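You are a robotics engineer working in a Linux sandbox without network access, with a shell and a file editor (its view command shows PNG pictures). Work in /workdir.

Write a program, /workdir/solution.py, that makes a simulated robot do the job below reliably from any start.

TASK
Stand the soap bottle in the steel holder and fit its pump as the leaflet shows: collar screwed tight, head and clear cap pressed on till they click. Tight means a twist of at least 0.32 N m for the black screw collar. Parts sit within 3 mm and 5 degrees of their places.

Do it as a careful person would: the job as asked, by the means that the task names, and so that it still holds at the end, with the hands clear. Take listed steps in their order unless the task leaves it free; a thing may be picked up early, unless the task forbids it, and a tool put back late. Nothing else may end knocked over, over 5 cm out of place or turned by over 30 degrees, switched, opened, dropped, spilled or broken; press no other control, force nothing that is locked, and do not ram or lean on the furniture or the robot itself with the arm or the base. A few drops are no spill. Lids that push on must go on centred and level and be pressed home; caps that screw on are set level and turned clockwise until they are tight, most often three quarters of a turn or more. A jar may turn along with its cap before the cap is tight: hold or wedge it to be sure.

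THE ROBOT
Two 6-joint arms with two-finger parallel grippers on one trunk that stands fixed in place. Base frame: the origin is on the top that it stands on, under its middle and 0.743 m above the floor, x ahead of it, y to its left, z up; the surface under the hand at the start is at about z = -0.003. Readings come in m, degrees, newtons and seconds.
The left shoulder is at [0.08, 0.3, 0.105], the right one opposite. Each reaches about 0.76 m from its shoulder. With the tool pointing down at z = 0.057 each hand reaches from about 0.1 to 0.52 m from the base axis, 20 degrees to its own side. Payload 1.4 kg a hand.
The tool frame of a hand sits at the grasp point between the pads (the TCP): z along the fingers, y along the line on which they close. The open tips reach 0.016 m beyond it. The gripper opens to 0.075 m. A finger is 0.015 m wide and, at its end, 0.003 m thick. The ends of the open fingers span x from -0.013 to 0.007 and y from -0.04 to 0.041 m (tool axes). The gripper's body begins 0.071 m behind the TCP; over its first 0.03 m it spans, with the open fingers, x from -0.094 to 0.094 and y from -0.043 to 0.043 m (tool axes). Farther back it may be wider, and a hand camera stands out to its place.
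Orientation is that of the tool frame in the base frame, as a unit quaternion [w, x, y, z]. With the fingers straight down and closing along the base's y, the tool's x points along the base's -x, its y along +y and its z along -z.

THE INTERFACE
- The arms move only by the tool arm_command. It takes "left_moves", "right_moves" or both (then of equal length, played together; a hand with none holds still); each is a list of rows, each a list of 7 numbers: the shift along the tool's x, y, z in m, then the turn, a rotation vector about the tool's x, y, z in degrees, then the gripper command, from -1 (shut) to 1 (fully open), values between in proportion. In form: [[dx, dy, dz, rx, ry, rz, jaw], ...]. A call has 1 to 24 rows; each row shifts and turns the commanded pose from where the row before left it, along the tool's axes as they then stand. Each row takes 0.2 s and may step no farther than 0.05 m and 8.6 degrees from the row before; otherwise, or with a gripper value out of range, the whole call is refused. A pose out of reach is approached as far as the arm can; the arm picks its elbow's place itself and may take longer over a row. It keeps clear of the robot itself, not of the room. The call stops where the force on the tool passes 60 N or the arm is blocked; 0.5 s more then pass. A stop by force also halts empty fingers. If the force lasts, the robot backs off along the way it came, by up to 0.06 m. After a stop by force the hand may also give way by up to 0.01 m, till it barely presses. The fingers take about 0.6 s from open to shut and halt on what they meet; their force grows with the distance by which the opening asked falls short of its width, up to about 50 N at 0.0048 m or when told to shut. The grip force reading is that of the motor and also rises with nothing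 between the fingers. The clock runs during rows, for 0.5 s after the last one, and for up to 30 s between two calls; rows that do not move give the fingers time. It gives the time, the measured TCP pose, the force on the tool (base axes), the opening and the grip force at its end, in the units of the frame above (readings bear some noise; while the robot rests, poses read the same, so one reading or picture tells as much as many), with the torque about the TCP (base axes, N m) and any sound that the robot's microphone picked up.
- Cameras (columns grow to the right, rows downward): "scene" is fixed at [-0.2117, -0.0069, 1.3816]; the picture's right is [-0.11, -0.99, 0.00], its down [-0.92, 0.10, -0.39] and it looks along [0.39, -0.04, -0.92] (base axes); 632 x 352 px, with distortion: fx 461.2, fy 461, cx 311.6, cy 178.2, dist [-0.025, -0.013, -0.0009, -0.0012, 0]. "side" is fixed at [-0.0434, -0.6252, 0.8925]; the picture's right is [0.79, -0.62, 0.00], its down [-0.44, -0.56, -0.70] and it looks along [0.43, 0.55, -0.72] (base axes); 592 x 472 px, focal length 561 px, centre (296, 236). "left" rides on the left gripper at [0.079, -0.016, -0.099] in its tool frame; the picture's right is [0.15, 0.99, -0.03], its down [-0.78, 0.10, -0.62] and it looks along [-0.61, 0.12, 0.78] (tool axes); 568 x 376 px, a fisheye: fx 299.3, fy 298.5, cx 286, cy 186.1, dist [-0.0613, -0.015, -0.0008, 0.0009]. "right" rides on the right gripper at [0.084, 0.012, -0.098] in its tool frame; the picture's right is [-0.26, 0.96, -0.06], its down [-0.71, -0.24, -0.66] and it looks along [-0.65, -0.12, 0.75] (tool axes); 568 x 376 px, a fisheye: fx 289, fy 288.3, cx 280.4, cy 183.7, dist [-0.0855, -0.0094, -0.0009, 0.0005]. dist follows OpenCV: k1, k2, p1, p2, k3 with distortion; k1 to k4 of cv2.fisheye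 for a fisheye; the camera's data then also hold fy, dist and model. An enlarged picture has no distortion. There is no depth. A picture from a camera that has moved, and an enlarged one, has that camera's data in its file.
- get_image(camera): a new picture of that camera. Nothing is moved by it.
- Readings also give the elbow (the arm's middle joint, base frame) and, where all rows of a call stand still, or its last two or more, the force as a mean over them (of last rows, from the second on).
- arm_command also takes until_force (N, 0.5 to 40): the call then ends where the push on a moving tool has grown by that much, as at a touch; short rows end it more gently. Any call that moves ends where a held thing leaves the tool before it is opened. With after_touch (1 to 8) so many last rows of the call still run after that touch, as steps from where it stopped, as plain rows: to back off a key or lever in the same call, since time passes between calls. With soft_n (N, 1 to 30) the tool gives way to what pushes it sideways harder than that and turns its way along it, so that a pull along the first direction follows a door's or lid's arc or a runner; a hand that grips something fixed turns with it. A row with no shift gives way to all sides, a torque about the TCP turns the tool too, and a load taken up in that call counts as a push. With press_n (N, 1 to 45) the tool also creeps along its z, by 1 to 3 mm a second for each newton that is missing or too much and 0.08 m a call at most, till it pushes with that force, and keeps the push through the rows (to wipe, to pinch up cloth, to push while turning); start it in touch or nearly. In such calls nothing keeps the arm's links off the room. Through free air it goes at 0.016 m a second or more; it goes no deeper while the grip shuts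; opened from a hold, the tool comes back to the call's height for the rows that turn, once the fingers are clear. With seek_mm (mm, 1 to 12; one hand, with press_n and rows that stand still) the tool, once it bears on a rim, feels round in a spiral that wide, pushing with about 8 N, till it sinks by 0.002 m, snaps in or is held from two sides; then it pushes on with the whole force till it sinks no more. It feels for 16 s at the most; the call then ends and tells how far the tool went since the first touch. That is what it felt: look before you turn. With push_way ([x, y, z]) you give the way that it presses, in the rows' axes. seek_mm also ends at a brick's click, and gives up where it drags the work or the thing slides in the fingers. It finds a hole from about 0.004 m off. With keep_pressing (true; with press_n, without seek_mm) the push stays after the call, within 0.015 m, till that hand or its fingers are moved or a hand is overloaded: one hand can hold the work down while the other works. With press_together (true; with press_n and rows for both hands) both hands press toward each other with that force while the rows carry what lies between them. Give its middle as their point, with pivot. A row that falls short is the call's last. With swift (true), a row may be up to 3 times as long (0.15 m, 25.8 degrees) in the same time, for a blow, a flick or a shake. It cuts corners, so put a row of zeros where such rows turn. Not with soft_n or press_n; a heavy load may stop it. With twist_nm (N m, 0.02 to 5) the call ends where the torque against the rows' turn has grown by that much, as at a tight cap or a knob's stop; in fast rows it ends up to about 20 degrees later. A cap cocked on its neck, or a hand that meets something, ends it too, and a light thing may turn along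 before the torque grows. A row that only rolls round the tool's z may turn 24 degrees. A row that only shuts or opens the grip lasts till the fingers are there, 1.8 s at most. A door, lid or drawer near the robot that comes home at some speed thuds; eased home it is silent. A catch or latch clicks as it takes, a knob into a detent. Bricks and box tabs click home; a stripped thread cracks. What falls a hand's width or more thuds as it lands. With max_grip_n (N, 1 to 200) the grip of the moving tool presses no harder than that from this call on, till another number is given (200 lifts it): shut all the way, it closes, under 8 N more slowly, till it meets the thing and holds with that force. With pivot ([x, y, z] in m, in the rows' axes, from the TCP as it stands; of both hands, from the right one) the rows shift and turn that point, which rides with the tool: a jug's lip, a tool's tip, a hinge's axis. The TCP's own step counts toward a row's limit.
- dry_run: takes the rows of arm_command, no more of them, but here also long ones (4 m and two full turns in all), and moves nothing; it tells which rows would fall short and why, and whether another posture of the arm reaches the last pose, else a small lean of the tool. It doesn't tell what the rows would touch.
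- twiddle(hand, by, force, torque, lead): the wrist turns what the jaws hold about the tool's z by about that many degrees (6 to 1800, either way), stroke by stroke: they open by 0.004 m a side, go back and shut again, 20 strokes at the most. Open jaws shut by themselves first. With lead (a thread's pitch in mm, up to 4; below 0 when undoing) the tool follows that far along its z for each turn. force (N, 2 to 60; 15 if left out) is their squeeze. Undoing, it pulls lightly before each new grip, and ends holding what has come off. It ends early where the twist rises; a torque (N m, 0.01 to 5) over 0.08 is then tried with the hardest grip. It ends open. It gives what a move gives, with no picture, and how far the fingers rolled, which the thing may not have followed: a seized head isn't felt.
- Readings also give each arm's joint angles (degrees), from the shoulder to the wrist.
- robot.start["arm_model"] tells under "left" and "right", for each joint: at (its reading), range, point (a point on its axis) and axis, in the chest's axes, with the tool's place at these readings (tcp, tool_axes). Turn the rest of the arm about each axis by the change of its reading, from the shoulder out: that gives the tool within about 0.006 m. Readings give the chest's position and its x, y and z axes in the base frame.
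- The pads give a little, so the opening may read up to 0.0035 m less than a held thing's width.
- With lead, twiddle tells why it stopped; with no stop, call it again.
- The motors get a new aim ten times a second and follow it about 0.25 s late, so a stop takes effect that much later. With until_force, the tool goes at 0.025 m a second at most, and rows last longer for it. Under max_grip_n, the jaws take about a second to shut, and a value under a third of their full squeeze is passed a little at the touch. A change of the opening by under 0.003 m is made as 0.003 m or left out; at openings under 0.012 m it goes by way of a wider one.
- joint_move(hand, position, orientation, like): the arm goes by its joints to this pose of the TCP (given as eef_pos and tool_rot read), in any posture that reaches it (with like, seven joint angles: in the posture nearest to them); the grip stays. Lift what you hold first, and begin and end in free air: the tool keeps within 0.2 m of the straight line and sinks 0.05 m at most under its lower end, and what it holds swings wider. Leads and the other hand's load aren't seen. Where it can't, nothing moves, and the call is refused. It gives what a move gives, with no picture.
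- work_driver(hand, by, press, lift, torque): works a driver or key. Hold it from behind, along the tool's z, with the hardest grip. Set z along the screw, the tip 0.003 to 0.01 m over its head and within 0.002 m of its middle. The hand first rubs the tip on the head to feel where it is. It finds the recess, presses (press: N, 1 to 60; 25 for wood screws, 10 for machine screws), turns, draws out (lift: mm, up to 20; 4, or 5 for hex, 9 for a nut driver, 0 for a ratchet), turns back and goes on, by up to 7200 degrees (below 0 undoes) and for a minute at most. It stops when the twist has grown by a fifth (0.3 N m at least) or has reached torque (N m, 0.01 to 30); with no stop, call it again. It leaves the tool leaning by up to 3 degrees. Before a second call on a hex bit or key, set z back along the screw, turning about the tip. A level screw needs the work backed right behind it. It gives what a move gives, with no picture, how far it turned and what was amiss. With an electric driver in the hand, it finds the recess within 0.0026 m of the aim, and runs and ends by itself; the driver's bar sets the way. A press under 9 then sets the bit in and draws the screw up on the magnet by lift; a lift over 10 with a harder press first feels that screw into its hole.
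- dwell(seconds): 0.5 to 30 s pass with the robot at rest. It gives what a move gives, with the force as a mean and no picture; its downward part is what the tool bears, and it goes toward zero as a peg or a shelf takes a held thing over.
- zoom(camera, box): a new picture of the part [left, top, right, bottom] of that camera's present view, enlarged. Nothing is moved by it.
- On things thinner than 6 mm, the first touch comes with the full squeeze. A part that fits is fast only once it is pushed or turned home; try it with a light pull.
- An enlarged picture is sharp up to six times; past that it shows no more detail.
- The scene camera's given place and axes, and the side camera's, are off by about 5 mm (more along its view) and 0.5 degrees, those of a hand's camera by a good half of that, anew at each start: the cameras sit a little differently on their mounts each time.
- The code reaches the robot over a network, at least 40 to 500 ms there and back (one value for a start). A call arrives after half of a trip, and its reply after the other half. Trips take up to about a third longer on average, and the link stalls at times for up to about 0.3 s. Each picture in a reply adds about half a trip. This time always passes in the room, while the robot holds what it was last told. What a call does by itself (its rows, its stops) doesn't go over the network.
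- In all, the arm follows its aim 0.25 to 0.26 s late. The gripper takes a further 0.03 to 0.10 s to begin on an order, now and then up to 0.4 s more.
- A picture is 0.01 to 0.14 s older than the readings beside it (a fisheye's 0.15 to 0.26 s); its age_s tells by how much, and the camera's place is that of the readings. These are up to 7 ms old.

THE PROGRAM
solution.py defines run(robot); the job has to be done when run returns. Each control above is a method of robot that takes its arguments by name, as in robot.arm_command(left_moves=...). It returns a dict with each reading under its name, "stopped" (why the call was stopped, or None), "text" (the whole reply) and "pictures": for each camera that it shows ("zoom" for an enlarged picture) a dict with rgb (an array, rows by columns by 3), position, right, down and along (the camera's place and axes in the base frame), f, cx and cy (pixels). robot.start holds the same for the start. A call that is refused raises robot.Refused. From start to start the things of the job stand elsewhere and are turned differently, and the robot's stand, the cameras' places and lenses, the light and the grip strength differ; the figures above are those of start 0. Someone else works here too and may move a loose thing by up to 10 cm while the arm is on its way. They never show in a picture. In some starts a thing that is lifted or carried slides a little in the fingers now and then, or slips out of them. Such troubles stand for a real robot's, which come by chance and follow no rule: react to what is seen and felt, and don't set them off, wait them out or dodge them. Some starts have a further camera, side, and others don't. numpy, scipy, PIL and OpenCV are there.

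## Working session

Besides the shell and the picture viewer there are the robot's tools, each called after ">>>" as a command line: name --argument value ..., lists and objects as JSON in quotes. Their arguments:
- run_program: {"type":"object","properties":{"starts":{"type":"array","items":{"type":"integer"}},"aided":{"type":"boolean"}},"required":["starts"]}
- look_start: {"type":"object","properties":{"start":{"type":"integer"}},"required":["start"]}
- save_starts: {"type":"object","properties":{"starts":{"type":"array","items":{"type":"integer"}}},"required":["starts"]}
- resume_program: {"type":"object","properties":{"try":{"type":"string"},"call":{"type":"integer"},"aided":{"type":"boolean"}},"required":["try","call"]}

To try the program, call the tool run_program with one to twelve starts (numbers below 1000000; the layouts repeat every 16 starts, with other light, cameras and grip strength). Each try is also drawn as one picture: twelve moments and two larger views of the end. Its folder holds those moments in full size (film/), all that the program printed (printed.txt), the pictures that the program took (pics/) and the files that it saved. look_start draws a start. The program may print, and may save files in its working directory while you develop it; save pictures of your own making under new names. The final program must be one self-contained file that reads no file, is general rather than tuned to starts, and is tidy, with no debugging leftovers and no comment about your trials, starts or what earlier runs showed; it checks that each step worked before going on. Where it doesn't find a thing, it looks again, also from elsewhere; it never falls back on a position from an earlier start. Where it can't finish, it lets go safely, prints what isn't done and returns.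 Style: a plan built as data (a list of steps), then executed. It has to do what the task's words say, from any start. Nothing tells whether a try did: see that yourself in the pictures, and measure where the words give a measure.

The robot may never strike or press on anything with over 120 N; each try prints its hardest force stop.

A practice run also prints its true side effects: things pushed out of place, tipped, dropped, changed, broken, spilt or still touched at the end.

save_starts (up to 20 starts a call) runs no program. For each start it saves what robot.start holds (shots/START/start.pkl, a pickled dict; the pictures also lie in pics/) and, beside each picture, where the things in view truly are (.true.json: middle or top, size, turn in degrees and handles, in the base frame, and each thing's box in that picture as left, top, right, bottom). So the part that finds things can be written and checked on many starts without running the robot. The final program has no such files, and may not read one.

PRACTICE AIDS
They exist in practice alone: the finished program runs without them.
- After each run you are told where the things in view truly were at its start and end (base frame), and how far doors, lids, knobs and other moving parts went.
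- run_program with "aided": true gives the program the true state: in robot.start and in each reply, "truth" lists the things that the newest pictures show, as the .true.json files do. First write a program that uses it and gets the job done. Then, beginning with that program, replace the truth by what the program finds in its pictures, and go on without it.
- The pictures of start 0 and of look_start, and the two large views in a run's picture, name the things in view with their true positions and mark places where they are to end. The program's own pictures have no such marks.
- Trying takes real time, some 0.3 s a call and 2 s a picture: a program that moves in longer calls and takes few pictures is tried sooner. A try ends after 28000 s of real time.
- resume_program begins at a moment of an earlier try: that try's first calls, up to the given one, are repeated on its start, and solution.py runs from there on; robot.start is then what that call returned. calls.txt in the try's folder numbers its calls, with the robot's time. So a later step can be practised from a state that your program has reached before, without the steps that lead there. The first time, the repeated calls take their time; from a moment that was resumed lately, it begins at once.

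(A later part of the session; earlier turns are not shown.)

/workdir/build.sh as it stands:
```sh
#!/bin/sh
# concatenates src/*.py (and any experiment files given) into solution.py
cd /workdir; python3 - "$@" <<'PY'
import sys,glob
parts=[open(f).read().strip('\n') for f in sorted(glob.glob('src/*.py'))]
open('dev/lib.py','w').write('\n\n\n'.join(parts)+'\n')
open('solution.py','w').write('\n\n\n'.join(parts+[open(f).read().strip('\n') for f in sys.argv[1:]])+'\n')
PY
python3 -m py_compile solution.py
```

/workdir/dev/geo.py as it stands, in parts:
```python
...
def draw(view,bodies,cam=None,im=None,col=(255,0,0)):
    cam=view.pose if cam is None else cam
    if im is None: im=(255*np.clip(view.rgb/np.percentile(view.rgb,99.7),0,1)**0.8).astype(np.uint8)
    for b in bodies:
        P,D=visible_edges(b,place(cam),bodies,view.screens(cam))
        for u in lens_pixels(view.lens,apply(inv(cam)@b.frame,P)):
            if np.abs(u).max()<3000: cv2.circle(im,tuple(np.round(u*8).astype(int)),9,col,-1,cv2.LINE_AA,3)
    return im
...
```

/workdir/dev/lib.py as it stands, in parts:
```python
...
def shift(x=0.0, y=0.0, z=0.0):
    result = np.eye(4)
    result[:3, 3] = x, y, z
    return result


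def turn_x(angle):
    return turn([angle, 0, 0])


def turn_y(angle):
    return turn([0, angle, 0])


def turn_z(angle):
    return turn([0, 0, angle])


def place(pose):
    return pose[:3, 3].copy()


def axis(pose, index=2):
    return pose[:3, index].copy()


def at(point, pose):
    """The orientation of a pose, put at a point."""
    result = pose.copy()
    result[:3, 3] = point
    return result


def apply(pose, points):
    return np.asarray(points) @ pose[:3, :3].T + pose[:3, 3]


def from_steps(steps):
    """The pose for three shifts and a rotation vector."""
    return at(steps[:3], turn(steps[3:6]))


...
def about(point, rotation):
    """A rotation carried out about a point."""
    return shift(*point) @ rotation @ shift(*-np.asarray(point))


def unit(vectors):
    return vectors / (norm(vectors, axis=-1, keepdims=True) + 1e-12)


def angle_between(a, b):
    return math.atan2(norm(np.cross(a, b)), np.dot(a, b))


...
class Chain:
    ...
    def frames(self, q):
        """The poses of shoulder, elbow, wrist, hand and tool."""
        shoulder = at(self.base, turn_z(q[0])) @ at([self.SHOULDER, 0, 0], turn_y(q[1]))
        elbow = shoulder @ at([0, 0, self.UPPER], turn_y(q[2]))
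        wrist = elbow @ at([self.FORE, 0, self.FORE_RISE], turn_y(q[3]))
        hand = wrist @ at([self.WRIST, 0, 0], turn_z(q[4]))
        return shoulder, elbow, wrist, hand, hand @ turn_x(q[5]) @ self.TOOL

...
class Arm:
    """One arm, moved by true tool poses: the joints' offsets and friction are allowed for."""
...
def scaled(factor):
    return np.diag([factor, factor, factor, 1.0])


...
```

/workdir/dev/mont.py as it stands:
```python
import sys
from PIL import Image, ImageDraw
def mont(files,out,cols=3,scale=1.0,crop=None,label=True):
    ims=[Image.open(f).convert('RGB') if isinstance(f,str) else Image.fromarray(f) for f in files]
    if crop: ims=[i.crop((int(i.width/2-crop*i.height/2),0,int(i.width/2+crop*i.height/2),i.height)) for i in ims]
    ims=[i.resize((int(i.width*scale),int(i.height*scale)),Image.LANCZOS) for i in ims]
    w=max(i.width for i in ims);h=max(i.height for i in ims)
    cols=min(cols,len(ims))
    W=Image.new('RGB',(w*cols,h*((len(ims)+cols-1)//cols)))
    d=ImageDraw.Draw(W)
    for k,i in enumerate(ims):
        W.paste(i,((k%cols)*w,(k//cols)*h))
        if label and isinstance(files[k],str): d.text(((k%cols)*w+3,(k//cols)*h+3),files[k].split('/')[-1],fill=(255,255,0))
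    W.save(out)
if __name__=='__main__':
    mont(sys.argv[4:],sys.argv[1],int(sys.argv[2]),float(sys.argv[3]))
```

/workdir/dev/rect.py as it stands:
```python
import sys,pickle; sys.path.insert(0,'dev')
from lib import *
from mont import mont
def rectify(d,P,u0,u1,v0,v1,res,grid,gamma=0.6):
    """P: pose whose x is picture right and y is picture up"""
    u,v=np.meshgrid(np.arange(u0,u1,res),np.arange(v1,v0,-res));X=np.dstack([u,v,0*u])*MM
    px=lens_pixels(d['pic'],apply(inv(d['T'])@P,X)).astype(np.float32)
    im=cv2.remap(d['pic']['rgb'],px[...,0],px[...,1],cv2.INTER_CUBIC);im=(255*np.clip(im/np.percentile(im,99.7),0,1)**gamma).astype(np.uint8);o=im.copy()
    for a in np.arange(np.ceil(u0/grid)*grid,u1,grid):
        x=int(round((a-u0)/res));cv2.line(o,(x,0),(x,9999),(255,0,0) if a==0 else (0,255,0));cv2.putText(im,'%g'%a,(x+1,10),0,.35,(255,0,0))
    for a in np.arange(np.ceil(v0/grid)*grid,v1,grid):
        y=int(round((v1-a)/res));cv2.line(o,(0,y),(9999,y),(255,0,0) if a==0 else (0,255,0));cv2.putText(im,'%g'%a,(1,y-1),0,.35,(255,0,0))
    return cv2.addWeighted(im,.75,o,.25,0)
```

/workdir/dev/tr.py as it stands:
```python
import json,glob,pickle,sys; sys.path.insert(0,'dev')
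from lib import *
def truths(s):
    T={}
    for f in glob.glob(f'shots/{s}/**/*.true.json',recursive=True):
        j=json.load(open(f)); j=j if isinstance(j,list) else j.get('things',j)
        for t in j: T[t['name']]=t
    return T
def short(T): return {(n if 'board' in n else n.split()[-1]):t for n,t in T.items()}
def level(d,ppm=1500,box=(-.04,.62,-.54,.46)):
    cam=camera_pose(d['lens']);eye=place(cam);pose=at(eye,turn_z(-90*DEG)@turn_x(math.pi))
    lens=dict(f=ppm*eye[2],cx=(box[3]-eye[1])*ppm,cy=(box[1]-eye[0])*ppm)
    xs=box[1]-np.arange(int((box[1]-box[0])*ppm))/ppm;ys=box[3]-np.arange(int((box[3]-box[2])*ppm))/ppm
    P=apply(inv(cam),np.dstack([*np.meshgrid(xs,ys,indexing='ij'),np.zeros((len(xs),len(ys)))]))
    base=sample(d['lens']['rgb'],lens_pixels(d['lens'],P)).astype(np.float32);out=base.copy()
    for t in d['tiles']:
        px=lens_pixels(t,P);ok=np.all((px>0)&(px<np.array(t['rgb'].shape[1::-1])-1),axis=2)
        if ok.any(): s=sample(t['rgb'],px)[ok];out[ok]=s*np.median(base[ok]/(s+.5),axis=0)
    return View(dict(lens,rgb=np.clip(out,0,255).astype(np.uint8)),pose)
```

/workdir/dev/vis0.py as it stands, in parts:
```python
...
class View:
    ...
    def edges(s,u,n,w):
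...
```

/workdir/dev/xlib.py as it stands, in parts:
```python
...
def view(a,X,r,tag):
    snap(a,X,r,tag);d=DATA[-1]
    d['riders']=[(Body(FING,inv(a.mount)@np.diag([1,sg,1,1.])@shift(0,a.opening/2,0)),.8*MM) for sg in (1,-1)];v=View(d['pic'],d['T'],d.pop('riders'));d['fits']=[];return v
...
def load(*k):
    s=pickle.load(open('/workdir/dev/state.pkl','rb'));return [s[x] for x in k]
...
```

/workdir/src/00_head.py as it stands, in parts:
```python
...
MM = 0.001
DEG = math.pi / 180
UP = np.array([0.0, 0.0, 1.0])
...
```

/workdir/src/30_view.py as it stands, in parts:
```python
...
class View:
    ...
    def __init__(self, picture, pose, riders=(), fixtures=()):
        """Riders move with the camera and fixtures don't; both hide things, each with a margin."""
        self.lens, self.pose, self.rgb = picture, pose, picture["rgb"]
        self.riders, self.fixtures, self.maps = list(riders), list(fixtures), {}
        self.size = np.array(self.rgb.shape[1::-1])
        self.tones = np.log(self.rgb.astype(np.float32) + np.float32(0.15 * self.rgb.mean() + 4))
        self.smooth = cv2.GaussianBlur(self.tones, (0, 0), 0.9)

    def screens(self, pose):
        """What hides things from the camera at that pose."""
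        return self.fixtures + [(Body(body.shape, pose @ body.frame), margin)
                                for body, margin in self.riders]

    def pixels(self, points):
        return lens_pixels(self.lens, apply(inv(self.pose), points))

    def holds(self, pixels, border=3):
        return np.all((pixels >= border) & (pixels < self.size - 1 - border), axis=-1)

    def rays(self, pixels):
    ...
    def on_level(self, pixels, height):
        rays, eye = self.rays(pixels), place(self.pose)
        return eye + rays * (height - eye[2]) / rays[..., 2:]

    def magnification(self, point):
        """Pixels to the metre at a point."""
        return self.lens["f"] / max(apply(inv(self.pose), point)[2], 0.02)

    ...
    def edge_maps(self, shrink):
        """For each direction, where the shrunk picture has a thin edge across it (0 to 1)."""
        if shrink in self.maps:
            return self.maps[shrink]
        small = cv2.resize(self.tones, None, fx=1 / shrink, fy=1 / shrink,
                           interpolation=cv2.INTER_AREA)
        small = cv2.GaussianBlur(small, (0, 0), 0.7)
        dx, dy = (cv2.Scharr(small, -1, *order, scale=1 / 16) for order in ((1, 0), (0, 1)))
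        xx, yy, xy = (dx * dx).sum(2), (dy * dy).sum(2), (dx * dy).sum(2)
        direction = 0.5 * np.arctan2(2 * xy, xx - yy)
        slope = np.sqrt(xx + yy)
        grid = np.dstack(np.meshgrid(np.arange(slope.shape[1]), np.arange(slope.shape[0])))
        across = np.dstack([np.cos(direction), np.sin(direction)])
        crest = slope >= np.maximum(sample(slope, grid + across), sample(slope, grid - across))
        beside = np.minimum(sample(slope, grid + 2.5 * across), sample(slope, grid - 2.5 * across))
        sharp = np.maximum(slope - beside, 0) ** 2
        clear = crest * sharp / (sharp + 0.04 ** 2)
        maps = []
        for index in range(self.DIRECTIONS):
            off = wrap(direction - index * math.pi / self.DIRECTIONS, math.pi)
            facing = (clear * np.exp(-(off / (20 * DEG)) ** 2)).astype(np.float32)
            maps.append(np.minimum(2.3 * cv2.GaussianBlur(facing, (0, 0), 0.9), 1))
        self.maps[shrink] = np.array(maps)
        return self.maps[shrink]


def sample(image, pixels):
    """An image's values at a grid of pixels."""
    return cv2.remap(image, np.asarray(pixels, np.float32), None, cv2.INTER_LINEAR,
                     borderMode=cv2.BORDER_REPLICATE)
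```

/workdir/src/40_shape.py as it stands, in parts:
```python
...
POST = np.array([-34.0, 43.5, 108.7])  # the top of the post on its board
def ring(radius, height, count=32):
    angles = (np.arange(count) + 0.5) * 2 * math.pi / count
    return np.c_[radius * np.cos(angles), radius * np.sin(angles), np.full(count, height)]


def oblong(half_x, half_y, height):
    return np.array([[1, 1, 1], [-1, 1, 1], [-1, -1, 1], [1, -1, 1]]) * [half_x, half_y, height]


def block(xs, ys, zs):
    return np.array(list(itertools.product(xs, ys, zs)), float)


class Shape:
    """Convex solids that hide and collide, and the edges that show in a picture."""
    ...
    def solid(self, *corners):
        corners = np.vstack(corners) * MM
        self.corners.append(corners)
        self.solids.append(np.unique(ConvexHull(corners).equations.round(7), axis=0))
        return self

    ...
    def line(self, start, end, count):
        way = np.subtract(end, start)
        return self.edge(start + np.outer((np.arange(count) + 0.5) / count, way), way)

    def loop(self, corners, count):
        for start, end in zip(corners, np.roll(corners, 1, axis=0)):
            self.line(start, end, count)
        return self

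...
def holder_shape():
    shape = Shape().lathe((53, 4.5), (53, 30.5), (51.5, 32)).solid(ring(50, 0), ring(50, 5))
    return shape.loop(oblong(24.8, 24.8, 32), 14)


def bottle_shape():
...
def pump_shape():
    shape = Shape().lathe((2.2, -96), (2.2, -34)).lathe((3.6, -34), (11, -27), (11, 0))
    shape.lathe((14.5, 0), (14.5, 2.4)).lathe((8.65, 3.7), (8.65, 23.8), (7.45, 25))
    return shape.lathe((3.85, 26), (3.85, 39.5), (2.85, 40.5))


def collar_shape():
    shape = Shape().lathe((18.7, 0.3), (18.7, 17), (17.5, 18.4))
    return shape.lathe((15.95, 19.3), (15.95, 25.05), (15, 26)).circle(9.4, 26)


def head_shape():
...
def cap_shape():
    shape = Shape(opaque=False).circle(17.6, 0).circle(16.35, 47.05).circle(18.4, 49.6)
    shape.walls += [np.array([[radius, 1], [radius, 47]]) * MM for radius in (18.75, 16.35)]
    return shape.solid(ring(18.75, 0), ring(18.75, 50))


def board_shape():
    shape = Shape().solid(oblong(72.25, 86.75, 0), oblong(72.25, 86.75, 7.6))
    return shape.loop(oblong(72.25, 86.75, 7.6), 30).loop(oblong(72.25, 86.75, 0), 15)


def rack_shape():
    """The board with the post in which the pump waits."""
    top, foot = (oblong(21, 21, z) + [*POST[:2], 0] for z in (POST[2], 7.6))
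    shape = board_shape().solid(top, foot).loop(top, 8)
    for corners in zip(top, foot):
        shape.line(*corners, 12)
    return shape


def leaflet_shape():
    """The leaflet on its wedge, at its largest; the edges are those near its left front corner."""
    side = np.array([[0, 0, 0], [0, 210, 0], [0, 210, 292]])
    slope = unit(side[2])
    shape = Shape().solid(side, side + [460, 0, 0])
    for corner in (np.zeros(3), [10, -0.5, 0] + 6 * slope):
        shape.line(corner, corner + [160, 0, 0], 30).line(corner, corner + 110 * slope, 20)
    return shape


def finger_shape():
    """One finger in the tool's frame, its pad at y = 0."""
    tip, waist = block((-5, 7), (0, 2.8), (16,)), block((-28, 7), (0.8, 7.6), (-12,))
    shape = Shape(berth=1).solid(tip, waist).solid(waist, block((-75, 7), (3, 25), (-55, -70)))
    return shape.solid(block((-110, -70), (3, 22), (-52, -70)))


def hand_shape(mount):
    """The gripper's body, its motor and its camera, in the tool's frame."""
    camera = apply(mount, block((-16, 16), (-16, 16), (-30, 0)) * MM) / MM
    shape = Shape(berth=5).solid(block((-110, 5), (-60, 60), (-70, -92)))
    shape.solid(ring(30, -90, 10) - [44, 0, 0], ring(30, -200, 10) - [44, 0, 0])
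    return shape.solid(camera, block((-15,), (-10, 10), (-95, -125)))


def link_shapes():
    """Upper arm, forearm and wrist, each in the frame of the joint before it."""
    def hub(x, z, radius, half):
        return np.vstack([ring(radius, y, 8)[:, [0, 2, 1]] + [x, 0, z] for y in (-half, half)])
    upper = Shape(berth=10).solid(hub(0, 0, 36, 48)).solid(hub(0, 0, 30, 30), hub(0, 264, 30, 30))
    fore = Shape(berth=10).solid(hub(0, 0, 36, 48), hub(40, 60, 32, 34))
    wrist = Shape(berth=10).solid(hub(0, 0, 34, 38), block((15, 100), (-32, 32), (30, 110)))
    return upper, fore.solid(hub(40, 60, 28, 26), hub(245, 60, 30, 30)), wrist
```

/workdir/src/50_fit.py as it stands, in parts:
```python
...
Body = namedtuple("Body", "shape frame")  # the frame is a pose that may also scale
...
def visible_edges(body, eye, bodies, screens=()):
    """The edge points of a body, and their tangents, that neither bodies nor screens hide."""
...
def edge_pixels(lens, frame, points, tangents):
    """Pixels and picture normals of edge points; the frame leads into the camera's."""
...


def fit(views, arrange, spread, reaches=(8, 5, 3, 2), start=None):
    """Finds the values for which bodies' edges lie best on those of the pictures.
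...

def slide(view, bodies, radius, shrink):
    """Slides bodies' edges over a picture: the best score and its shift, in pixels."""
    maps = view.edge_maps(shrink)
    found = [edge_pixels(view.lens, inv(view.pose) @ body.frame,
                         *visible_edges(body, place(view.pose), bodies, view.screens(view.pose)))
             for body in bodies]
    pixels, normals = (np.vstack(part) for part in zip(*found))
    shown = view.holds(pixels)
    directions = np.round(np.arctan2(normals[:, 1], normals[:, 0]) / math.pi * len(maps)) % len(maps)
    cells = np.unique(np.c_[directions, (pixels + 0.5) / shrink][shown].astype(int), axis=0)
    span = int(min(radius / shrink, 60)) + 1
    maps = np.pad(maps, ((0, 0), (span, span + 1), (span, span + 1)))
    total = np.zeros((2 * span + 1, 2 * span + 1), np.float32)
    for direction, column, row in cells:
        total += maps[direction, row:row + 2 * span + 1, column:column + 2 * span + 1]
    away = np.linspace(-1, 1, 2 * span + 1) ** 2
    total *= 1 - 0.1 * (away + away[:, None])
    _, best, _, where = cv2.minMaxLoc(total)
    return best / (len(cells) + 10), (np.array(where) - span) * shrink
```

View /workdir/v/a.png

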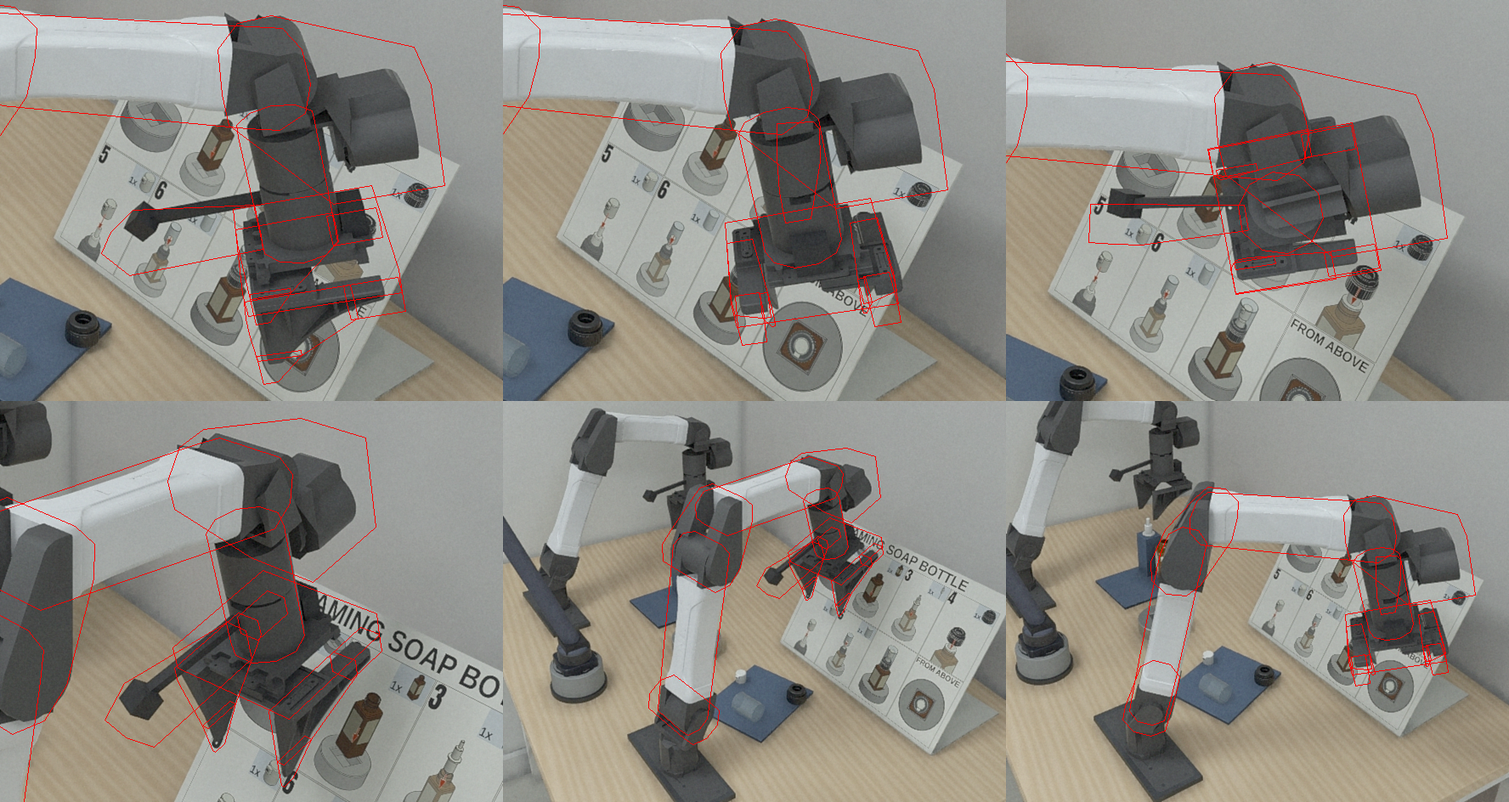

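```bash
cd /workdir && python3 - <<'E'
s=open('src/40_shape.py').read()
s=s.replace("block((-16, 16), (-16, 16), (-30, 0))","block((-13, 13), (-13, 13), (-36, -4))").replace("block((-15,), (-10, 10), (-95, -125))","block((-15,), (-7, 7), (-106, -128))")
s=s.replace("block((15, 100), (-32, 32), (30, 110))","ring(32, 100, 8) + [68, 0, 0],\n                                  ring(32, 30, 8) + [68, 0, 0]")
s+='''

def stand_shape(bases):
    """The robot's fixed parts: the mast in the middle and the arms' feet."""
    shape = Shape().solid(ring(56, -10, 12), ring(56, 60, 12))
    shape.solid(ring(42, 60, 8), ring(42, 130, 8)).solid(ring(24, 130, 8), ring(70, 700, 8) - [90, 0, 0])
    for base in bases:
        foot = np.r_[base[:2], 0] / MM
        shape.solid(oblong(42, 108, -10) + foot, oblong(42, 108, 24) + foot)
        shape.solid(ring(42, 24, 10) + foot, ring(42, 80, 10) + foot)
    return shape
'''
open('src/40_shape.py','w').write(s)

s=open('src/30_view.py').read()
s=s.replace('''        self.smooth = cv2.GaussianBlur(self.tones, (0, 0), 0.9)
''','''        self.smooth = cv2.GaussianBlur(self.tones, (0, 0), 0.9)
        self.open = np.ones(self.rgb.shape[:2], np.float32)

    def blank(self, bodies, margin):
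        """Leaves what the bodies cover in the picture out of later searches."""
        for body in bodies:
            for corners in body.shape.corners:
                pixels = np.clip(self.pixels(apply(body.frame, corners)), -9000, 9000)
                outline = cv2.convexHull(pixels.astype(np.int32))
                cv2.fillConvexPoly(self.open, outline, 0)
                cv2.polylines(self.open, [outline], True, 0, 2 * margin + 1)
        self.maps = {shrink: maps * shrunk(self.open, shrink) for shrink, maps in self.maps.items()}
''')
s=s.replace('''        small = cv2.resize(self.tones, None, fx=1 / shrink, fy=1 / shrink,
                           interpolation=cv2.INTER_AREA)
        small = cv2.GaussianBlur(small, (0, 0), 0.7)
''','''        small = cv2.GaussianBlur(shrunk(self.tones, shrink), (0, 0), 0.7)
''').replace("self.maps[shrink] = np.array(maps)","self.maps[shrink] = np.array(maps) * shrunk(self.open, shrink)")
s+='''

def shrunk(image, shrink):
    return cv2.resize(image, None, fx=1 / shrink, fy=1 / shrink, interpolation=cv2.INTER_AREA)
'''
open('src/30_view.py','w').write(s)

s=open('src/50_fit.py').read()
i=s.index('def slide')
s=s[:i]+'''def slide(view, bodies, radius, shrink, weights=None):
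    """Slides bodies' edges over a picture: the best score and its shift, in pixels.

    The weights, a shrunk picture, count at the middle of the edges.
    """
    maps = view.edge_maps(shrink)
    found = [edge_pixels(view.lens, inv(view.pose) @ body.frame,
                         *visible_edges(body, place(view.pose), bodies, view.screens(view.pose)))
             for body in bodies]
    pixels, normals = (np.vstack(part) for part in zip(*found))
    shown = view.holds(pixels)
    if shown.sum() < 4:
        return 0.0, np.zeros(2)
    directions = np.round(np.arctan2(normals[:, 1], normals[:, 0]) / math.pi * len(maps)) % len(maps)
    cells = set(map(tuple, np.c_[directions, (pixels + 0.5) / shrink][shown].astype(int).tolist()))
    span = int(min(radius / shrink, 60)) + 1
    window = (2 * span + 1, 2 * span + 1)
    total = sum(cv2.getRectSubPix(maps[direction], window, cell) for direction, *cell in cells)
    if weights is not None:
        total *= cv2.getRectSubPix(weights, window, (pixels[shown].mean(axis=0) / shrink).tolist())
    away = np.linspace(-1, 1, window[0]) ** 2
    _, best, _, where = cv2.minMaxLoc(total * (1 - 0.05 * (away + away[:, None])))
    return best / (len(cells) + 10), (np.array(where) - span) * shrink
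'''
open('src/50_fit.py','w').write(s)
E
cat > src/60_things.py <<'E'
# ---------------------------------------------------------------- the things of the job

def turns(step, period=360):
    return [turn_z(angle * DEG) for angle in np.arange(0, period, step)]


def lying(radius, middle, step=15, spins=360):
    """The poses of a round part on its side, about a point on the ground."""
    return [yaw @ shift(z=radius * MM) @ turn_y(90 * DEG) @ spin @ shift(z=-middle * MM)
            for yaw in turns(step) for spin in turns(spins)]


def overturned(height, step=360):
    return [yaw @ shift(z=height * MM) @ turn_x(math.pi) for yaw in turns(step)]


class Thing:
    """A thing on the table: its shape, the ways it can rest, its colour and where it is."""

    def __init__(self, name, shape, rests, tint, period=None):
        """The tint weighs red, green and blue against the table's and adds a constant: the sum
        is over zero on the thing. The thing looks the same when turned by its period."""
        self.name, self.shape, self.rests, self.tint = name, shape, rests, np.float32(tint)
        self.period, self.pose, self.size = period, None, np.eye(4)

    def body(self, pose=None):
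        return Body(self.shape, (self.pose if pose is None else pose) @ self.size)

    def middle(self, pose=None):
        return apply(self.body(pose).frame, [0, 0, self.shape.middle[2]])

    def lowest(self, pose=None):
        points = apply(self.body(pose).frame, np.vstack(self.shape.corners))
        return points[points[:, 2].argmin()]

    @property
    def tilt(self):
        return angle_between(axis(self.pose), UP)


def all_things():
    """In the order in which they are looked for."""
    blue, white, any_colour = (-1, 0, 1, -0.18), (0, 0, 1, -0.08), (0, 0, 0, 1)
    toward_robot = [turn_z(-160 * DEG) @ yaw for yaw in turns(3, 140)]
    return {thing.name: thing for thing in (
        Thing("leaflet", leaflet_shape(), toward_robot, white, 360),
        Thing("rack", rack_shape(), turns(4), blue, 360),
        Thing("board", board_shape(), turns(4, 180), blue, 180),
        Thing("holder", holder_shape(), turns(10, 90), any_colour, 90),
        Thing("bottle", bottle_shape(), turns(10, 90), (1, 0, -1, -0.03), 90),
        Thing("pump", pump_shape(), lying(12, -28, 8), any_colour),
        Thing("collar", collar_shape(), turns(360) + overturned(26) + lying(18.7, 13),
              (-0.3, -0.3, -0.4, -0.6)),
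        Thing("head", head_shape(), turns(15) + overturned(21, 30) + lying(10, 10.5, 15, 60),
              white, 360),
        Thing("cap", cap_shape(), turns(360) + overturned(50) + lying(18.75, 25), any_colour))}


def search(view, thing, spots, radius, rests=None, keep=5):
    """Looks for a thing within a radius of spots on the ground: (score, pose) pairs, best first."""
    scale = view.magnification(spots[0])
    extent = np.ptp(thing.shape.points, axis=0).max() * scale
    shrink = max(1, round(extent / 50))
    tones = shrunk(view.tones, shrink)
    tint = (tones - view.ground_tone) @ thing.tint[:3] + thing.tint[3]
    weights = cv2.GaussianBlur(np.clip(0.5 + 8 * tint, 0, 1) * shrunk(view.open, shrink), (0, 0),
                               extent / shrink / 5)
    weights = np.minimum(2.5 * weights, 1)
    tries = []
    for spot in spots:
        window = int(2 * (radius * scale + extent) / shrink)
        if cv2.getRectSubPix(weights, (window, window), view.pixels(spot) / shrink).max() < 0.5:
            continue
        for rest in rests or thing.rests:
            pose = shift(*spot) @ rest
            score, moved = slide(view, [thing.body(pose)], radius * scale, shrink, weights)
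            middle = apply(pose, thing.shape.points.mean(axis=0))
            tries.append((score, shift(*view.on_level(view.pixels(middle) + moved, middle[2]) - middle) @ pose))
    found = []
    for _, pose in sorted(tries, key=lambda entry: -entry[0])[:keep]:
        score, pose = refine(view, thing, pose, shrink)
        pixel = view.pixels(apply(pose, thing.shape.points.mean(axis=0))) / shrink
        found.append((score * sample(weights, pixel[None, None])[0, 0], pose, _))
    return sorted(found, key=lambda entry: -entry[0])


def refine(view, thing, pose, shrink):
    """Lays a thing's shape closely over a picture: its score and pose."""
    middle, flat = thing.middle(pose), thing.shape.radius > 0.075

    def moved(values):
        return about(middle, from_steps(values)) @ pose

    def arrange(values):
        size = np.diag([*1 + values[6] + values[7:], 1 + values[6], 1])
        return [view.pose], [thing.body(moved(values) @ size)]
    tilt, stretch = (0.3 * DEG, 0.015) if flat else (4 * DEG, 1e-4)
    match = fit([view], arrange, [4 * MM, 4 * MM, 3 * MM, tilt, tilt, 6 * DEG, 0.02, stretch, stretch],
                (2 + 2 * shrink, 2 + 2 * shrink, 2 + shrink, 2 + shrink, 3, 2, 2))
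    return match.score, moved(match.values)
E
cat > /tmp/a.py <<'E'
import sys,time; sys.path.insert(0,'dev')
from tr import *
from geo import draw
from mont import mont
F,L=finger_shape(),link_shapes()
NM=dict(rack='bottle board',board='cap board')
for s in map(int,sys.argv[1:]):
    d=pickle.load(open(f'data/survey{s}.pkl','rb'));T=short(truths(s));v=level(d);v.ground_tone=np.median(v.tones.reshape(-1,3),axis=0)
    class R: start=d['start']
    A=[Arm(R,h) for h in ('left','right')];B=[Body(stand_shape([a.chain.base for a in A]),np.eye(4))]
    for a in A:
        fr=a.chain.frames(d['q'][a.name]);B+=[Body(x,f) for x,f in zip(L,fr)]+[Body(hand_shape(a.mount),fr[4])]+[Body(F,fr[4]@np.diag([1,x,1,1])@shift(0,.0375,0)) for x in (1,-1)]
    v.blank(B,6);th=all_things();spots=block(np.arange(0,.61,.1),np.arange(-.5,.45,.1),(-.003,));o=[];t0=time.time()
    for n,t in th.items():
        if n=='pump': f=search(v,t,[apply(th['rack'].pose,POST*MM)],.008,[np.eye(4)])
        else: f=search(v,t,spots,.055)
        if not f: o.append(n+' NONE');continue
        t.pose=f[0][1];tr=T[NM.get(n,n)];c=np.array(tr['centre'])
        if n=='leaflet': c=apply(at(c,turn_z(tr['yaw']*DEG)),-np.array(tr['size'])/2);m=place(t.pose)
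        else: m=t.middle()
        other=[x[0] for x in f if norm(t.middle(x[1])-t.middle())>.02]
        o.append('%s %.2f/%.2f%s %d%s'%(n[:4],f[0][2],f[0][0],'(%.2f)'%other[0] if other else '',norm((m-c)[:2])*1000,'!' if abs(t.tilt/DEG-tr['tilt'])>20 else ''))
        if n not in('rack','board'): v.blank([t.body()],2)
    print(s,*o,'%.0fs'%(time.time()-t0),sep='|',flush=True)
    cv2.imwrite(f'v/s{s}.png',draw(v,[t.body() for t in th.values() if t.pose is not None])[...,::-1])
E
./build.sh; export OMP_NUM_THREADS=1 OPENBLAS_NUM_THREADS=1; python3 /tmp/a.py 0 1 2 3 & python3 /tmp/a.py 4 5 6 7; wait
```

```text
0|leaf 0.61/0.41(0.35) 106|rack 0.43/0.79(0.53) 6|boar 0.69/0.75(0.74) 12|hold 0.47/0.69 6|bott 0.50/0.68 3|pump 0.24/0.59 4|coll 0.53/0.64 8|head 0.55/0.84 7!|cap 0.23/0.44(0.41) 52|28s
4|leaf 0.59/0.56(0.32) 105|rack 0.52/0.70(0.54) 0|boar 0.50/0.81(0.79) 5|hold 0.54/0.62 3|bott 0.40/0.61 2|pump 0.27/0.74 2|coll 0.18/0.33(0.29) 436!|head 0.28/0.51(0.40) 348!|cap 0.25/0.39(0.35) 123|28s
1|leaf 0.56/0.58(0.52) 110|rack 0.42/0.75(0.44) 6|boar 0.47/0.72(0.57) 393|hold 0.58/0.70 7|bott 0.48/0.67 8|pump 0.24/0.68 7|coll 0.58/0.76 7!|head 0.45/0.74 8!|cap 0.24/0.58(0.43) 8|29s
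5|leaf 0.61/0.38(0.38) 111|rack 0.37/0.74(0.50) 9|boar 0.42/0.74(0.69) 8|hold 0.56/0.69 11|bott 0.49/0.67 12|pump 0.25/0.59 10|coll 0.47/0.73 10!|head 0.60/0.84 12!|cap 0.22/0.45(0.38) 435|31s
2|leaf 0.54/0.50(0.40) 10|rack 0.41/0.69(0.62) 8|boar 0.48/0.87(0.45) 7|hold 0.55/0.49 9|bott 0.40/0.62 6|pump 0.26/0.52 8|coll 0.15/0.34(0.31) 10!|head 0.59/0.83 3!|cap 0.29/0.41(0.38) 66|27s
6|leaf 0.58/0.48(0.36) 9|rack 0.35/0.59(0.55) 464|boar 0.54/0.77(0.58) 8|hold 0.55/0.68 8|bott 0.47/0.58 11|pump 0.13/0.30 457|coll 0.47/0.66 7!|head 0.41/0.71(0.71) 12!|cap 0.23/0.48(0.44) 506|26s
3|leaf 0.61/0.52(0.37) 17|rack 0.45/0.71(0.37) 12|boar 0.63/0.84(0.50) 13|hold 0.65/0.77 12|bott 0.45/0.67 9|pump 0.24/0.65 11|coll 0.59/0.66 11|head 0.41/0.63 12|cap 0.28/0.57(0.51) 13|25s
7|leaf 0.55/0.58(0.57) 100|rack 0.48/0.75 11|boar 0.44/0.78(0.72) 8|hold 0.48/0.57 9|bott 0.41/0.65 12|pump 0.25/0.64 12|coll 0.17/0.41(0.36) 7!|head 0.44/0.68 10!|cap 0.23/0.35(0.34) 370|27s
```

```bash
cd /workdir && cat > /tmp/b.py <<'E'
import sys,time; sys.path.insert(0,'dev')
from tr import *
from mont import mont
ims={n:[] for n in ('cap','collar','head')}
for s in range(16):
    d=pickle.load(open(f'data/survey{s}.pkl','rb'));T=short(truths(s));v=level(d)
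    for n in ims:
        u=v.pixels(T[n]['centre']);r=120 if n=='cap' else 90
        ims[n].append(cv2.resize(cv2.getRectSubPix(v.rgb,(r,r),u),(180,180),interpolation=cv2.INTER_CUBIC))
mont(sum(ims.values(),[]),'v/a.png',8,1)
E
python3 /tmp/b.py
```

```text
(no output)
```

View /workdir/v/a.png

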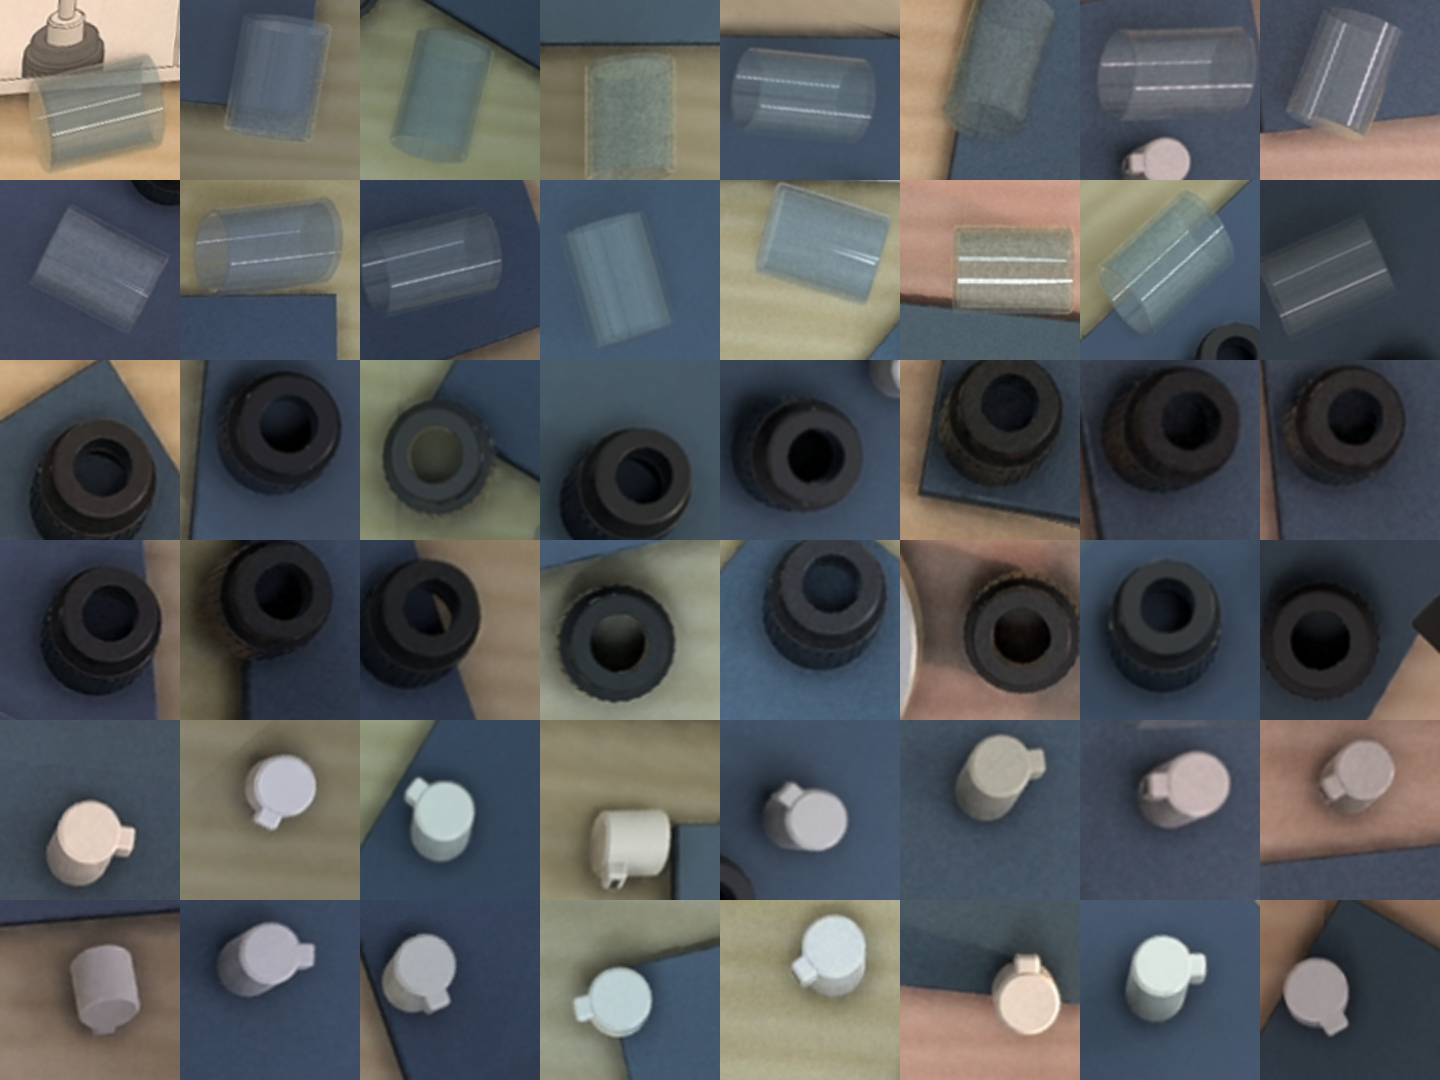

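```bash
cd /workdir && python3 - <<'E'
s=open('src/60_things.py').read()
i=s.index('def all_things');j=s.index('def refine')
s=s[:i]+'''def all_things():
    """In the order in which they are looked for."""
    blue, white, black = (-1.1, -0.7, -0.2), (0.4, 0.6, 0.9), (-2.5, -2.5, -2.5)
    steel, brown, glass = (-0.2, -0.1, 0.2), (-0.6, -1.3, -2.0), (-0.3, 0.0, 0.3)
    toward_robot = [turn_z(-160 * DEG) @ yaw for yaw in turns(3, 140)]
    return {thing.name: thing for thing in (
        Thing("leaflet", leaflet_shape(), toward_robot, white, 360),
        Thing("holder", holder_shape(), turns(15, 90), steel, 90),
        Thing("bottle", bottle_shape(), turns(10, 90), brown, 90),
        Thing("rack", rack_shape(), turns(5), blue, 360),
        Thing("board", board_shape(), turns(5, 180), blue, 180),
        Thing("pump", pump_shape(), lying(12, -28, 8), white),
        Thing("collar", collar_shape(), turns(360) + overturned(26) + lying(18.7, 13), black),
        Thing("head", head_shape(), turns(15) + overturned(21, 30) + lying(10, 10.5, 15, 60),
              white, 360),
        Thing("cap", cap_shape(), turns(360) + overturned(50) + lying(18.75, 25), glass))}


def blobs(view, colour, shrink):
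    """A shrunk picture that sums up, over a patch, to the length of its border along which the
    patch is nearer to a colour than what lies round it."""
    tones = cv2.GaussianBlur(shrunk(view.tones, shrink), (0, 0), 1.0)
    unlike = norm(tones - view.ground_tone - colour, axis=2)
    dx, dy = (cv2.Scharr(unlike, -1, *order, scale=1 / 32) for order in ((1, 0), (0, 1)))
    weight = shrunk(view.open, shrink) / np.sqrt(dx * dx + dy * dy + 0.02 ** 2)
    return np.gradient(dx * weight, axis=1) + np.gradient(dy * weight, axis=0)


def match_outline(view, patches, body, radius, shrink):
    """Slides a body's outline over the result of blobs(): the best score and its shift."""
    hulls = [view.pixels(apply(body.frame, corners)) / shrink for corners in body.shape.corners]
    low, high = np.vstack(hulls).min(axis=0), np.vstack(hulls).max(axis=0)
    size = np.minimum(high - low, 200).astype(int) + 2
    stencil = np.zeros(size[::-1], np.float32)
    for hull in hulls:
        cv2.fillConvexPoly(stencil, cv2.convexHull(np.int32((hull - low) * 16)), 1, shift=4)
    border = cv2.arcLength(cv2.convexHull(np.float32(np.vstack(hulls))), True)
    span = int(radius / shrink) + 1
    window = cv2.warpAffine(patches, np.c_[np.eye(2), span + 0.5 - low], size + 2 * span)
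    _, best, _, where = cv2.minMaxLoc(cv2.matchTemplate(window, stencil, cv2.TM_CCORR))
    return best / border, (np.array(where) - span) * shrink


def search(view, thing, spots, radius, rests=None, keep=8):
    """Looks for a thing within a radius of spots on the ground: (score, pose) pairs, best first."""
    scale = view.magnification(np.mean(spots, axis=0))
    shrink = max(1, round(np.ptp(thing.shape.points, axis=0).max() * scale / 35))
    patches, tries = blobs(view, thing.colour, shrink), []
    for spot in spots:
        for number, rest in enumerate(rests or thing.rests):
            pose = shift(*spot) @ rest
            score, moved = match_outline(view, patches, thing.body(pose), radius * scale, shrink)
            middle = apply(pose, thing.shape.points.mean(axis=0))
            pose[:3, 3] += view.on_level(view.pixels(middle) + moved, middle[2]) - middle
            tries.append((score, pose))
    kept = []
    for score, pose in sorted(tries, key=lambda entry: -entry[0])[:20 * keep]:
        if len(kept) < keep and not any(np.abs(pose - other)[:3].max(axis=0) @ [1, 1, 1, 20] < 0.6
                                        for _, other in kept):
            kept.append((score, pose))
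    found = [(outline, *refine(view, thing, pose, shrink)) for outline, pose in kept]
    return sorted(((outline * edges, pose, outline, edges) for outline, edges, pose in found),
                  key=lambda entry: -entry[0])


'''+s[j:]
s=s.replace('''rests, tint, period=None):
        """The tint weighs red, green and blue against the table's and adds a constant: the sum
        is over zero on the thing. The thing looks the same when turned by its period."""
        self.name, self.shape, self.rests, self.tint = name, shape, rests, np.float32(tint)''','''rests, colour, period=None):
        """The colour is told from the table's, in logarithms. The thing looks the same when it is
        turned by its period."""
        self.name, self.shape, self.rests, self.colour = name, shape, rests, np.float32(colour)''')
open('src/60_things.py','w').write(s)
s=open('src/40_shape.py').read()
s=s.replace('''    side = np.array([[0, 0, 0], [0, 210, 0], [0, 210, 292]])
    slope = unit(side[2])
    shape = Shape().solid(side, side + [460, 0, 0])
''','''    side = np.array([[0, 0, 0], [0, 210, 292]])
    slope = unit(side[1])
    shape = Shape().solid(side, side + [460, 0, 0], [[40, 210, 0], [420, 210, 0]])
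''').replace("loop(top, 8)","loop(top, 20)").replace("shape.line(*corners, 12)","shape.line(*corners, 20)")
open('src/40_shape.py','w').write(s)
s=open('/tmp/a.py').read()
s=s.replace("        if not f:","        if n=='board': f=[x for x in f if norm(place(x[1])-place(th['rack'].pose))>.1]\n        if not f:").replace("f[0][2],f[0][0],'(%.2f)'%other[0]","f[0][2],f[0][3],'(%.2f/%.2f)'%other[0]").replace("other=[x[0] for","other=[x[2:] for")
open('/tmp/a.py','w').write(s)
E
./build.sh; export OMP_NUM_THREADS=1 OPENBLAS_NUM_THREADS=1; python3 /tmp/a.py 0 1 2 3 8 9 10 11 & python3 /tmp/a.py 4 5 6 7 12 13 14 15; wait
```

```text
0|leaf 0.29/0.56(0.28/0.15) 3|hold 0.76/0.68(0.38/0.19) 6|bott 0.92/0.39(0.68/0.24) 5|rack 0.92/0.83(0.99/0.44) 5|boar 1.00/0.75 12|pump 0.80/0.27 13|coll 0.99/0.65 9|head 0.97/0.84 7!|cap 0.49/0.22(0.50/0.21) 505|15s
4|leaf 0.35/0.11(0.30/0.11) 506|hold 0.39/0.24(0.40/0.23) 466|bott 1.00/0.57(0.72/0.24) 3|rack 0.95/0.47(0.52/0.26) 432|boar 0.52/0.35(0.50/0.29) 234|pump 0.64/0.22 434|coll 1.00/0.66 5!|head 0.97/0.79 3!|cap 0.62/0.58(0.64/0.35) 2|15s
1|leaf 0.30/0.17(0.35/0.11) 508|hold 0.72/0.67(0.35/0.21) 7|bott 0.82/0.54(0.96/0.34) 4|rack 0.92/0.76(0.96/0.43) 6|boar 0.95/0.74(0.63/0.32) 6|pump 1.03/0.53 8|coll 1.01/0.77 7!|head 0.62/0.41(0.62/0.29) 213!|cap 0.77/0.58(0.54/0.19) 8|14s
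5|leaf 0.23/0.61(0.26/0.18) 20|hold 0.52/0.31(0.35/0.18) 18|bott 1.01/0.67(0.82/0.32) 12|rack 0.86/0.75(0.96/0.40) 10|boar 0.96/0.73 9|pump 0.70/0.29 12|coll 0.98/0.74 10!|head 0.94/0.84 12!|cap 0.48/0.28(0.47/0.29) 438|14s
2|leaf 0.28/0.21(0.31/0.11) 685|hold 0.40/0.21(0.35/0.22) 12|bott 0.81/0.39(0.65/0.30) 7|rack 0.87/0.48(0.62/0.61) 409|boar 0.54/0.53(0.60/0.18) 418|pump 0.06/0.05 453|coll 0.92/0.38(0.81/0.26) 403!|head 0.96/0.75 4!|cap 0.47/0.21(0.51/0.19) 282|14s
6|leaf 0.30/0.16(0.37/0.11) 480|hold 0.44/0.16(0.30/0.19) 302|bott 0.49/0.33(0.49/0.32) 634|rack 0.50/0.32(0.47/0.20) 386|boar 0.42/0.30(0.44/0.19) 267|pump 0.38/0.15 324|coll 0.70/0.32(0.67/0.29) 310!|head 0.63/0.70(0.66/0.47) 12!|cap 0.59/0.50(0.47/0.20) 11|14s
3|leaf 0.28/0.70(0.32/0.10) 11|hold 0.64/0.77(0.35/0.13) 12|bott 0.81/0.67(0.61/0.30) 9|rack 0.85/0.74(0.86/0.40) 11|boar 0.97/0.75(0.66/0.34) 14|pump 0.76/0.42 13|coll 1.02/0.66 14!|head 0.93/0.63 12|cap 0.77/0.57(0.51/0.20) 13|15s
7|leaf 0.33/0.23(0.34/0.19) 641|hold 0.43/0.34(0.41/0.20) 16|bott 0.85/0.33(0.71/0.34) 34|rack 0.99/0.55(0.73/0.21) 475|board NONE|pump 0.02/0.18 477|coll 0.92/0.57 10|head 0.77/0.61 545!|cap 0.59/0.39(0.46/0.16) 6|15s
8|leaf 0.28/0.61(0.29/0.17) 7|hold 0.36/0.32(0.41/0.19) 4|bott 0.74/0.39(0.81/0.28) 7|rack 1.01/0.83(0.99/0.49) 5|boar 0.99/0.75 3|pump 0.77/0.63 6|coll 1.02/0.72 3!|head 0.87/0.52 4!|cap 0.74/0.74(0.48/0.26) 4|15s
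12|leaf 0.28/0.16(0.27/0.14) 316|hold 0.35/0.37(0.33/0.27) 580|bott 0.68/0.43(0.71/0.24) 10|rack 0.83/0.72(0.72/0.31) 11|board NONE|pump 0.82/0.61 10|coll 1.01/0.62 9!|head 0.64/0.39 151!|cap 0.73/0.58(0.51/0.34) 10|15s
9|leaf 0.33/0.16(0.26/0.16) 394|hold 0.40/0.26(0.41/0.16) 410|bott 0.85/0.36(0.63/0.29) 13|rack 0.99/0.77(0.60/0.27) 6|boar 0.60/0.55 261|pump 0.87/0.63 6|coll 0.65/0.48(0.66/0.34) 426!|head 0.59/0.31(0.60/0.28) 466!|cap 0.45/0.21(0.47/0.18) 467|15s
13|leaf 0.37/0.16(0.41/0.14) 401|hold 0.90/0.47(0.42/0.30) 11|bott 0.72/0.51(0.79/0.38) 12|rack 0.97/0.45 446|boar 0.56/0.82(0.57/0.47) 423|pump 0.15/0.08 442|coll 1.01/0.74(0.93/0.50) 11!|head 0.99/0.67(0.91/0.66) 13!|cap 0.67/0.49(0.68/0.45) 11|15s
10|leaf 0.27/0.71(0.33/0.13) 9|hold 0.37/0.31(0.33/0.17) 11|bott 0.67/0.65(0.62/0.30) 10|rack 0.91/0.75(0.94/0.40) 9|boar 0.94/0.69 9|pump 0.88/0.40 2|coll 1.01/0.71 12!|head 0.91/0.77 11!|cap 0.85/0.51(0.58/0.30) 8|15s
14|leaf 0.25/0.19(0.24/0.16) 627|hold 0.47/0.51(0.35/0.13) 3|bott 0.69/0.25(0.56/0.27) 446|rack 0.93/0.36 424|boar 0.56/0.15 146|pump 0.27/0.22 408|coll 0.63/0.30(0.68/0.24) 158!|head 0.95/0.85 8!|cap 0.62/0.52(0.50/0.23) 8|15s
11|leaf 0.35/0.19(0.40/0.13) 613|hold 0.87/0.58(0.42/0.22) 7|bott 0.79/0.34(0.74/0.30) 446|rack 0.95/0.77(0.91/0.49) 8|boar 0.91/0.82 6|pump 0.86/0.62 8|coll 0.74/0.38(0.75/0.34) 466!|head 1.01/0.70 5!|cap 0.80/0.50(0.55/0.30) 6|14s
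15|leaf 0.41/0.13(0.35/0.13) 694|hold 0.60/0.63(0.42/0.25) 11|bott 0.72/0.35(0.85/0.28) 7|rack 0.89/0.51 444|boar 0.53/0.36(0.54/0.19) 238|pump -0.52/0.26 493|coll 0.76/0.47(0.86/0.34) 299!|head 1.02/0.70(0.90/0.75) 11!|cap 0.85/0.64(0.57/0.26) 10|14s
```

```bash
cd /workdir && cat > /tmp/b.py <<'E'
import sys,time; sys.path.insert(0,'dev')
from tr import *
from mont import mont
from rect import rectify
ims=[]
for s in (3,8,13,6):
    d=pickle.load(open(f'data/survey{s}.pkl','rb'));T=short(truths(s));v=level(d,box=(-.04,.8,-.7,.46))
    L=T['leaflet'];LP=at(L['centre'],turn_z(L['yaw']*DEG))@shift(*(-np.array(L['size'])/2))@turn_x(55*DEG)@scaled(L['size'][0]/.42)
    ims.append(rectify(dict(pic=v.lens,T=v.pose),LP,-30,230,-30,160,.4,20,1))
mont(ims,'v/a.png',2,1)
E
python3 /tmp/b.py
```

```text
(no output)
```

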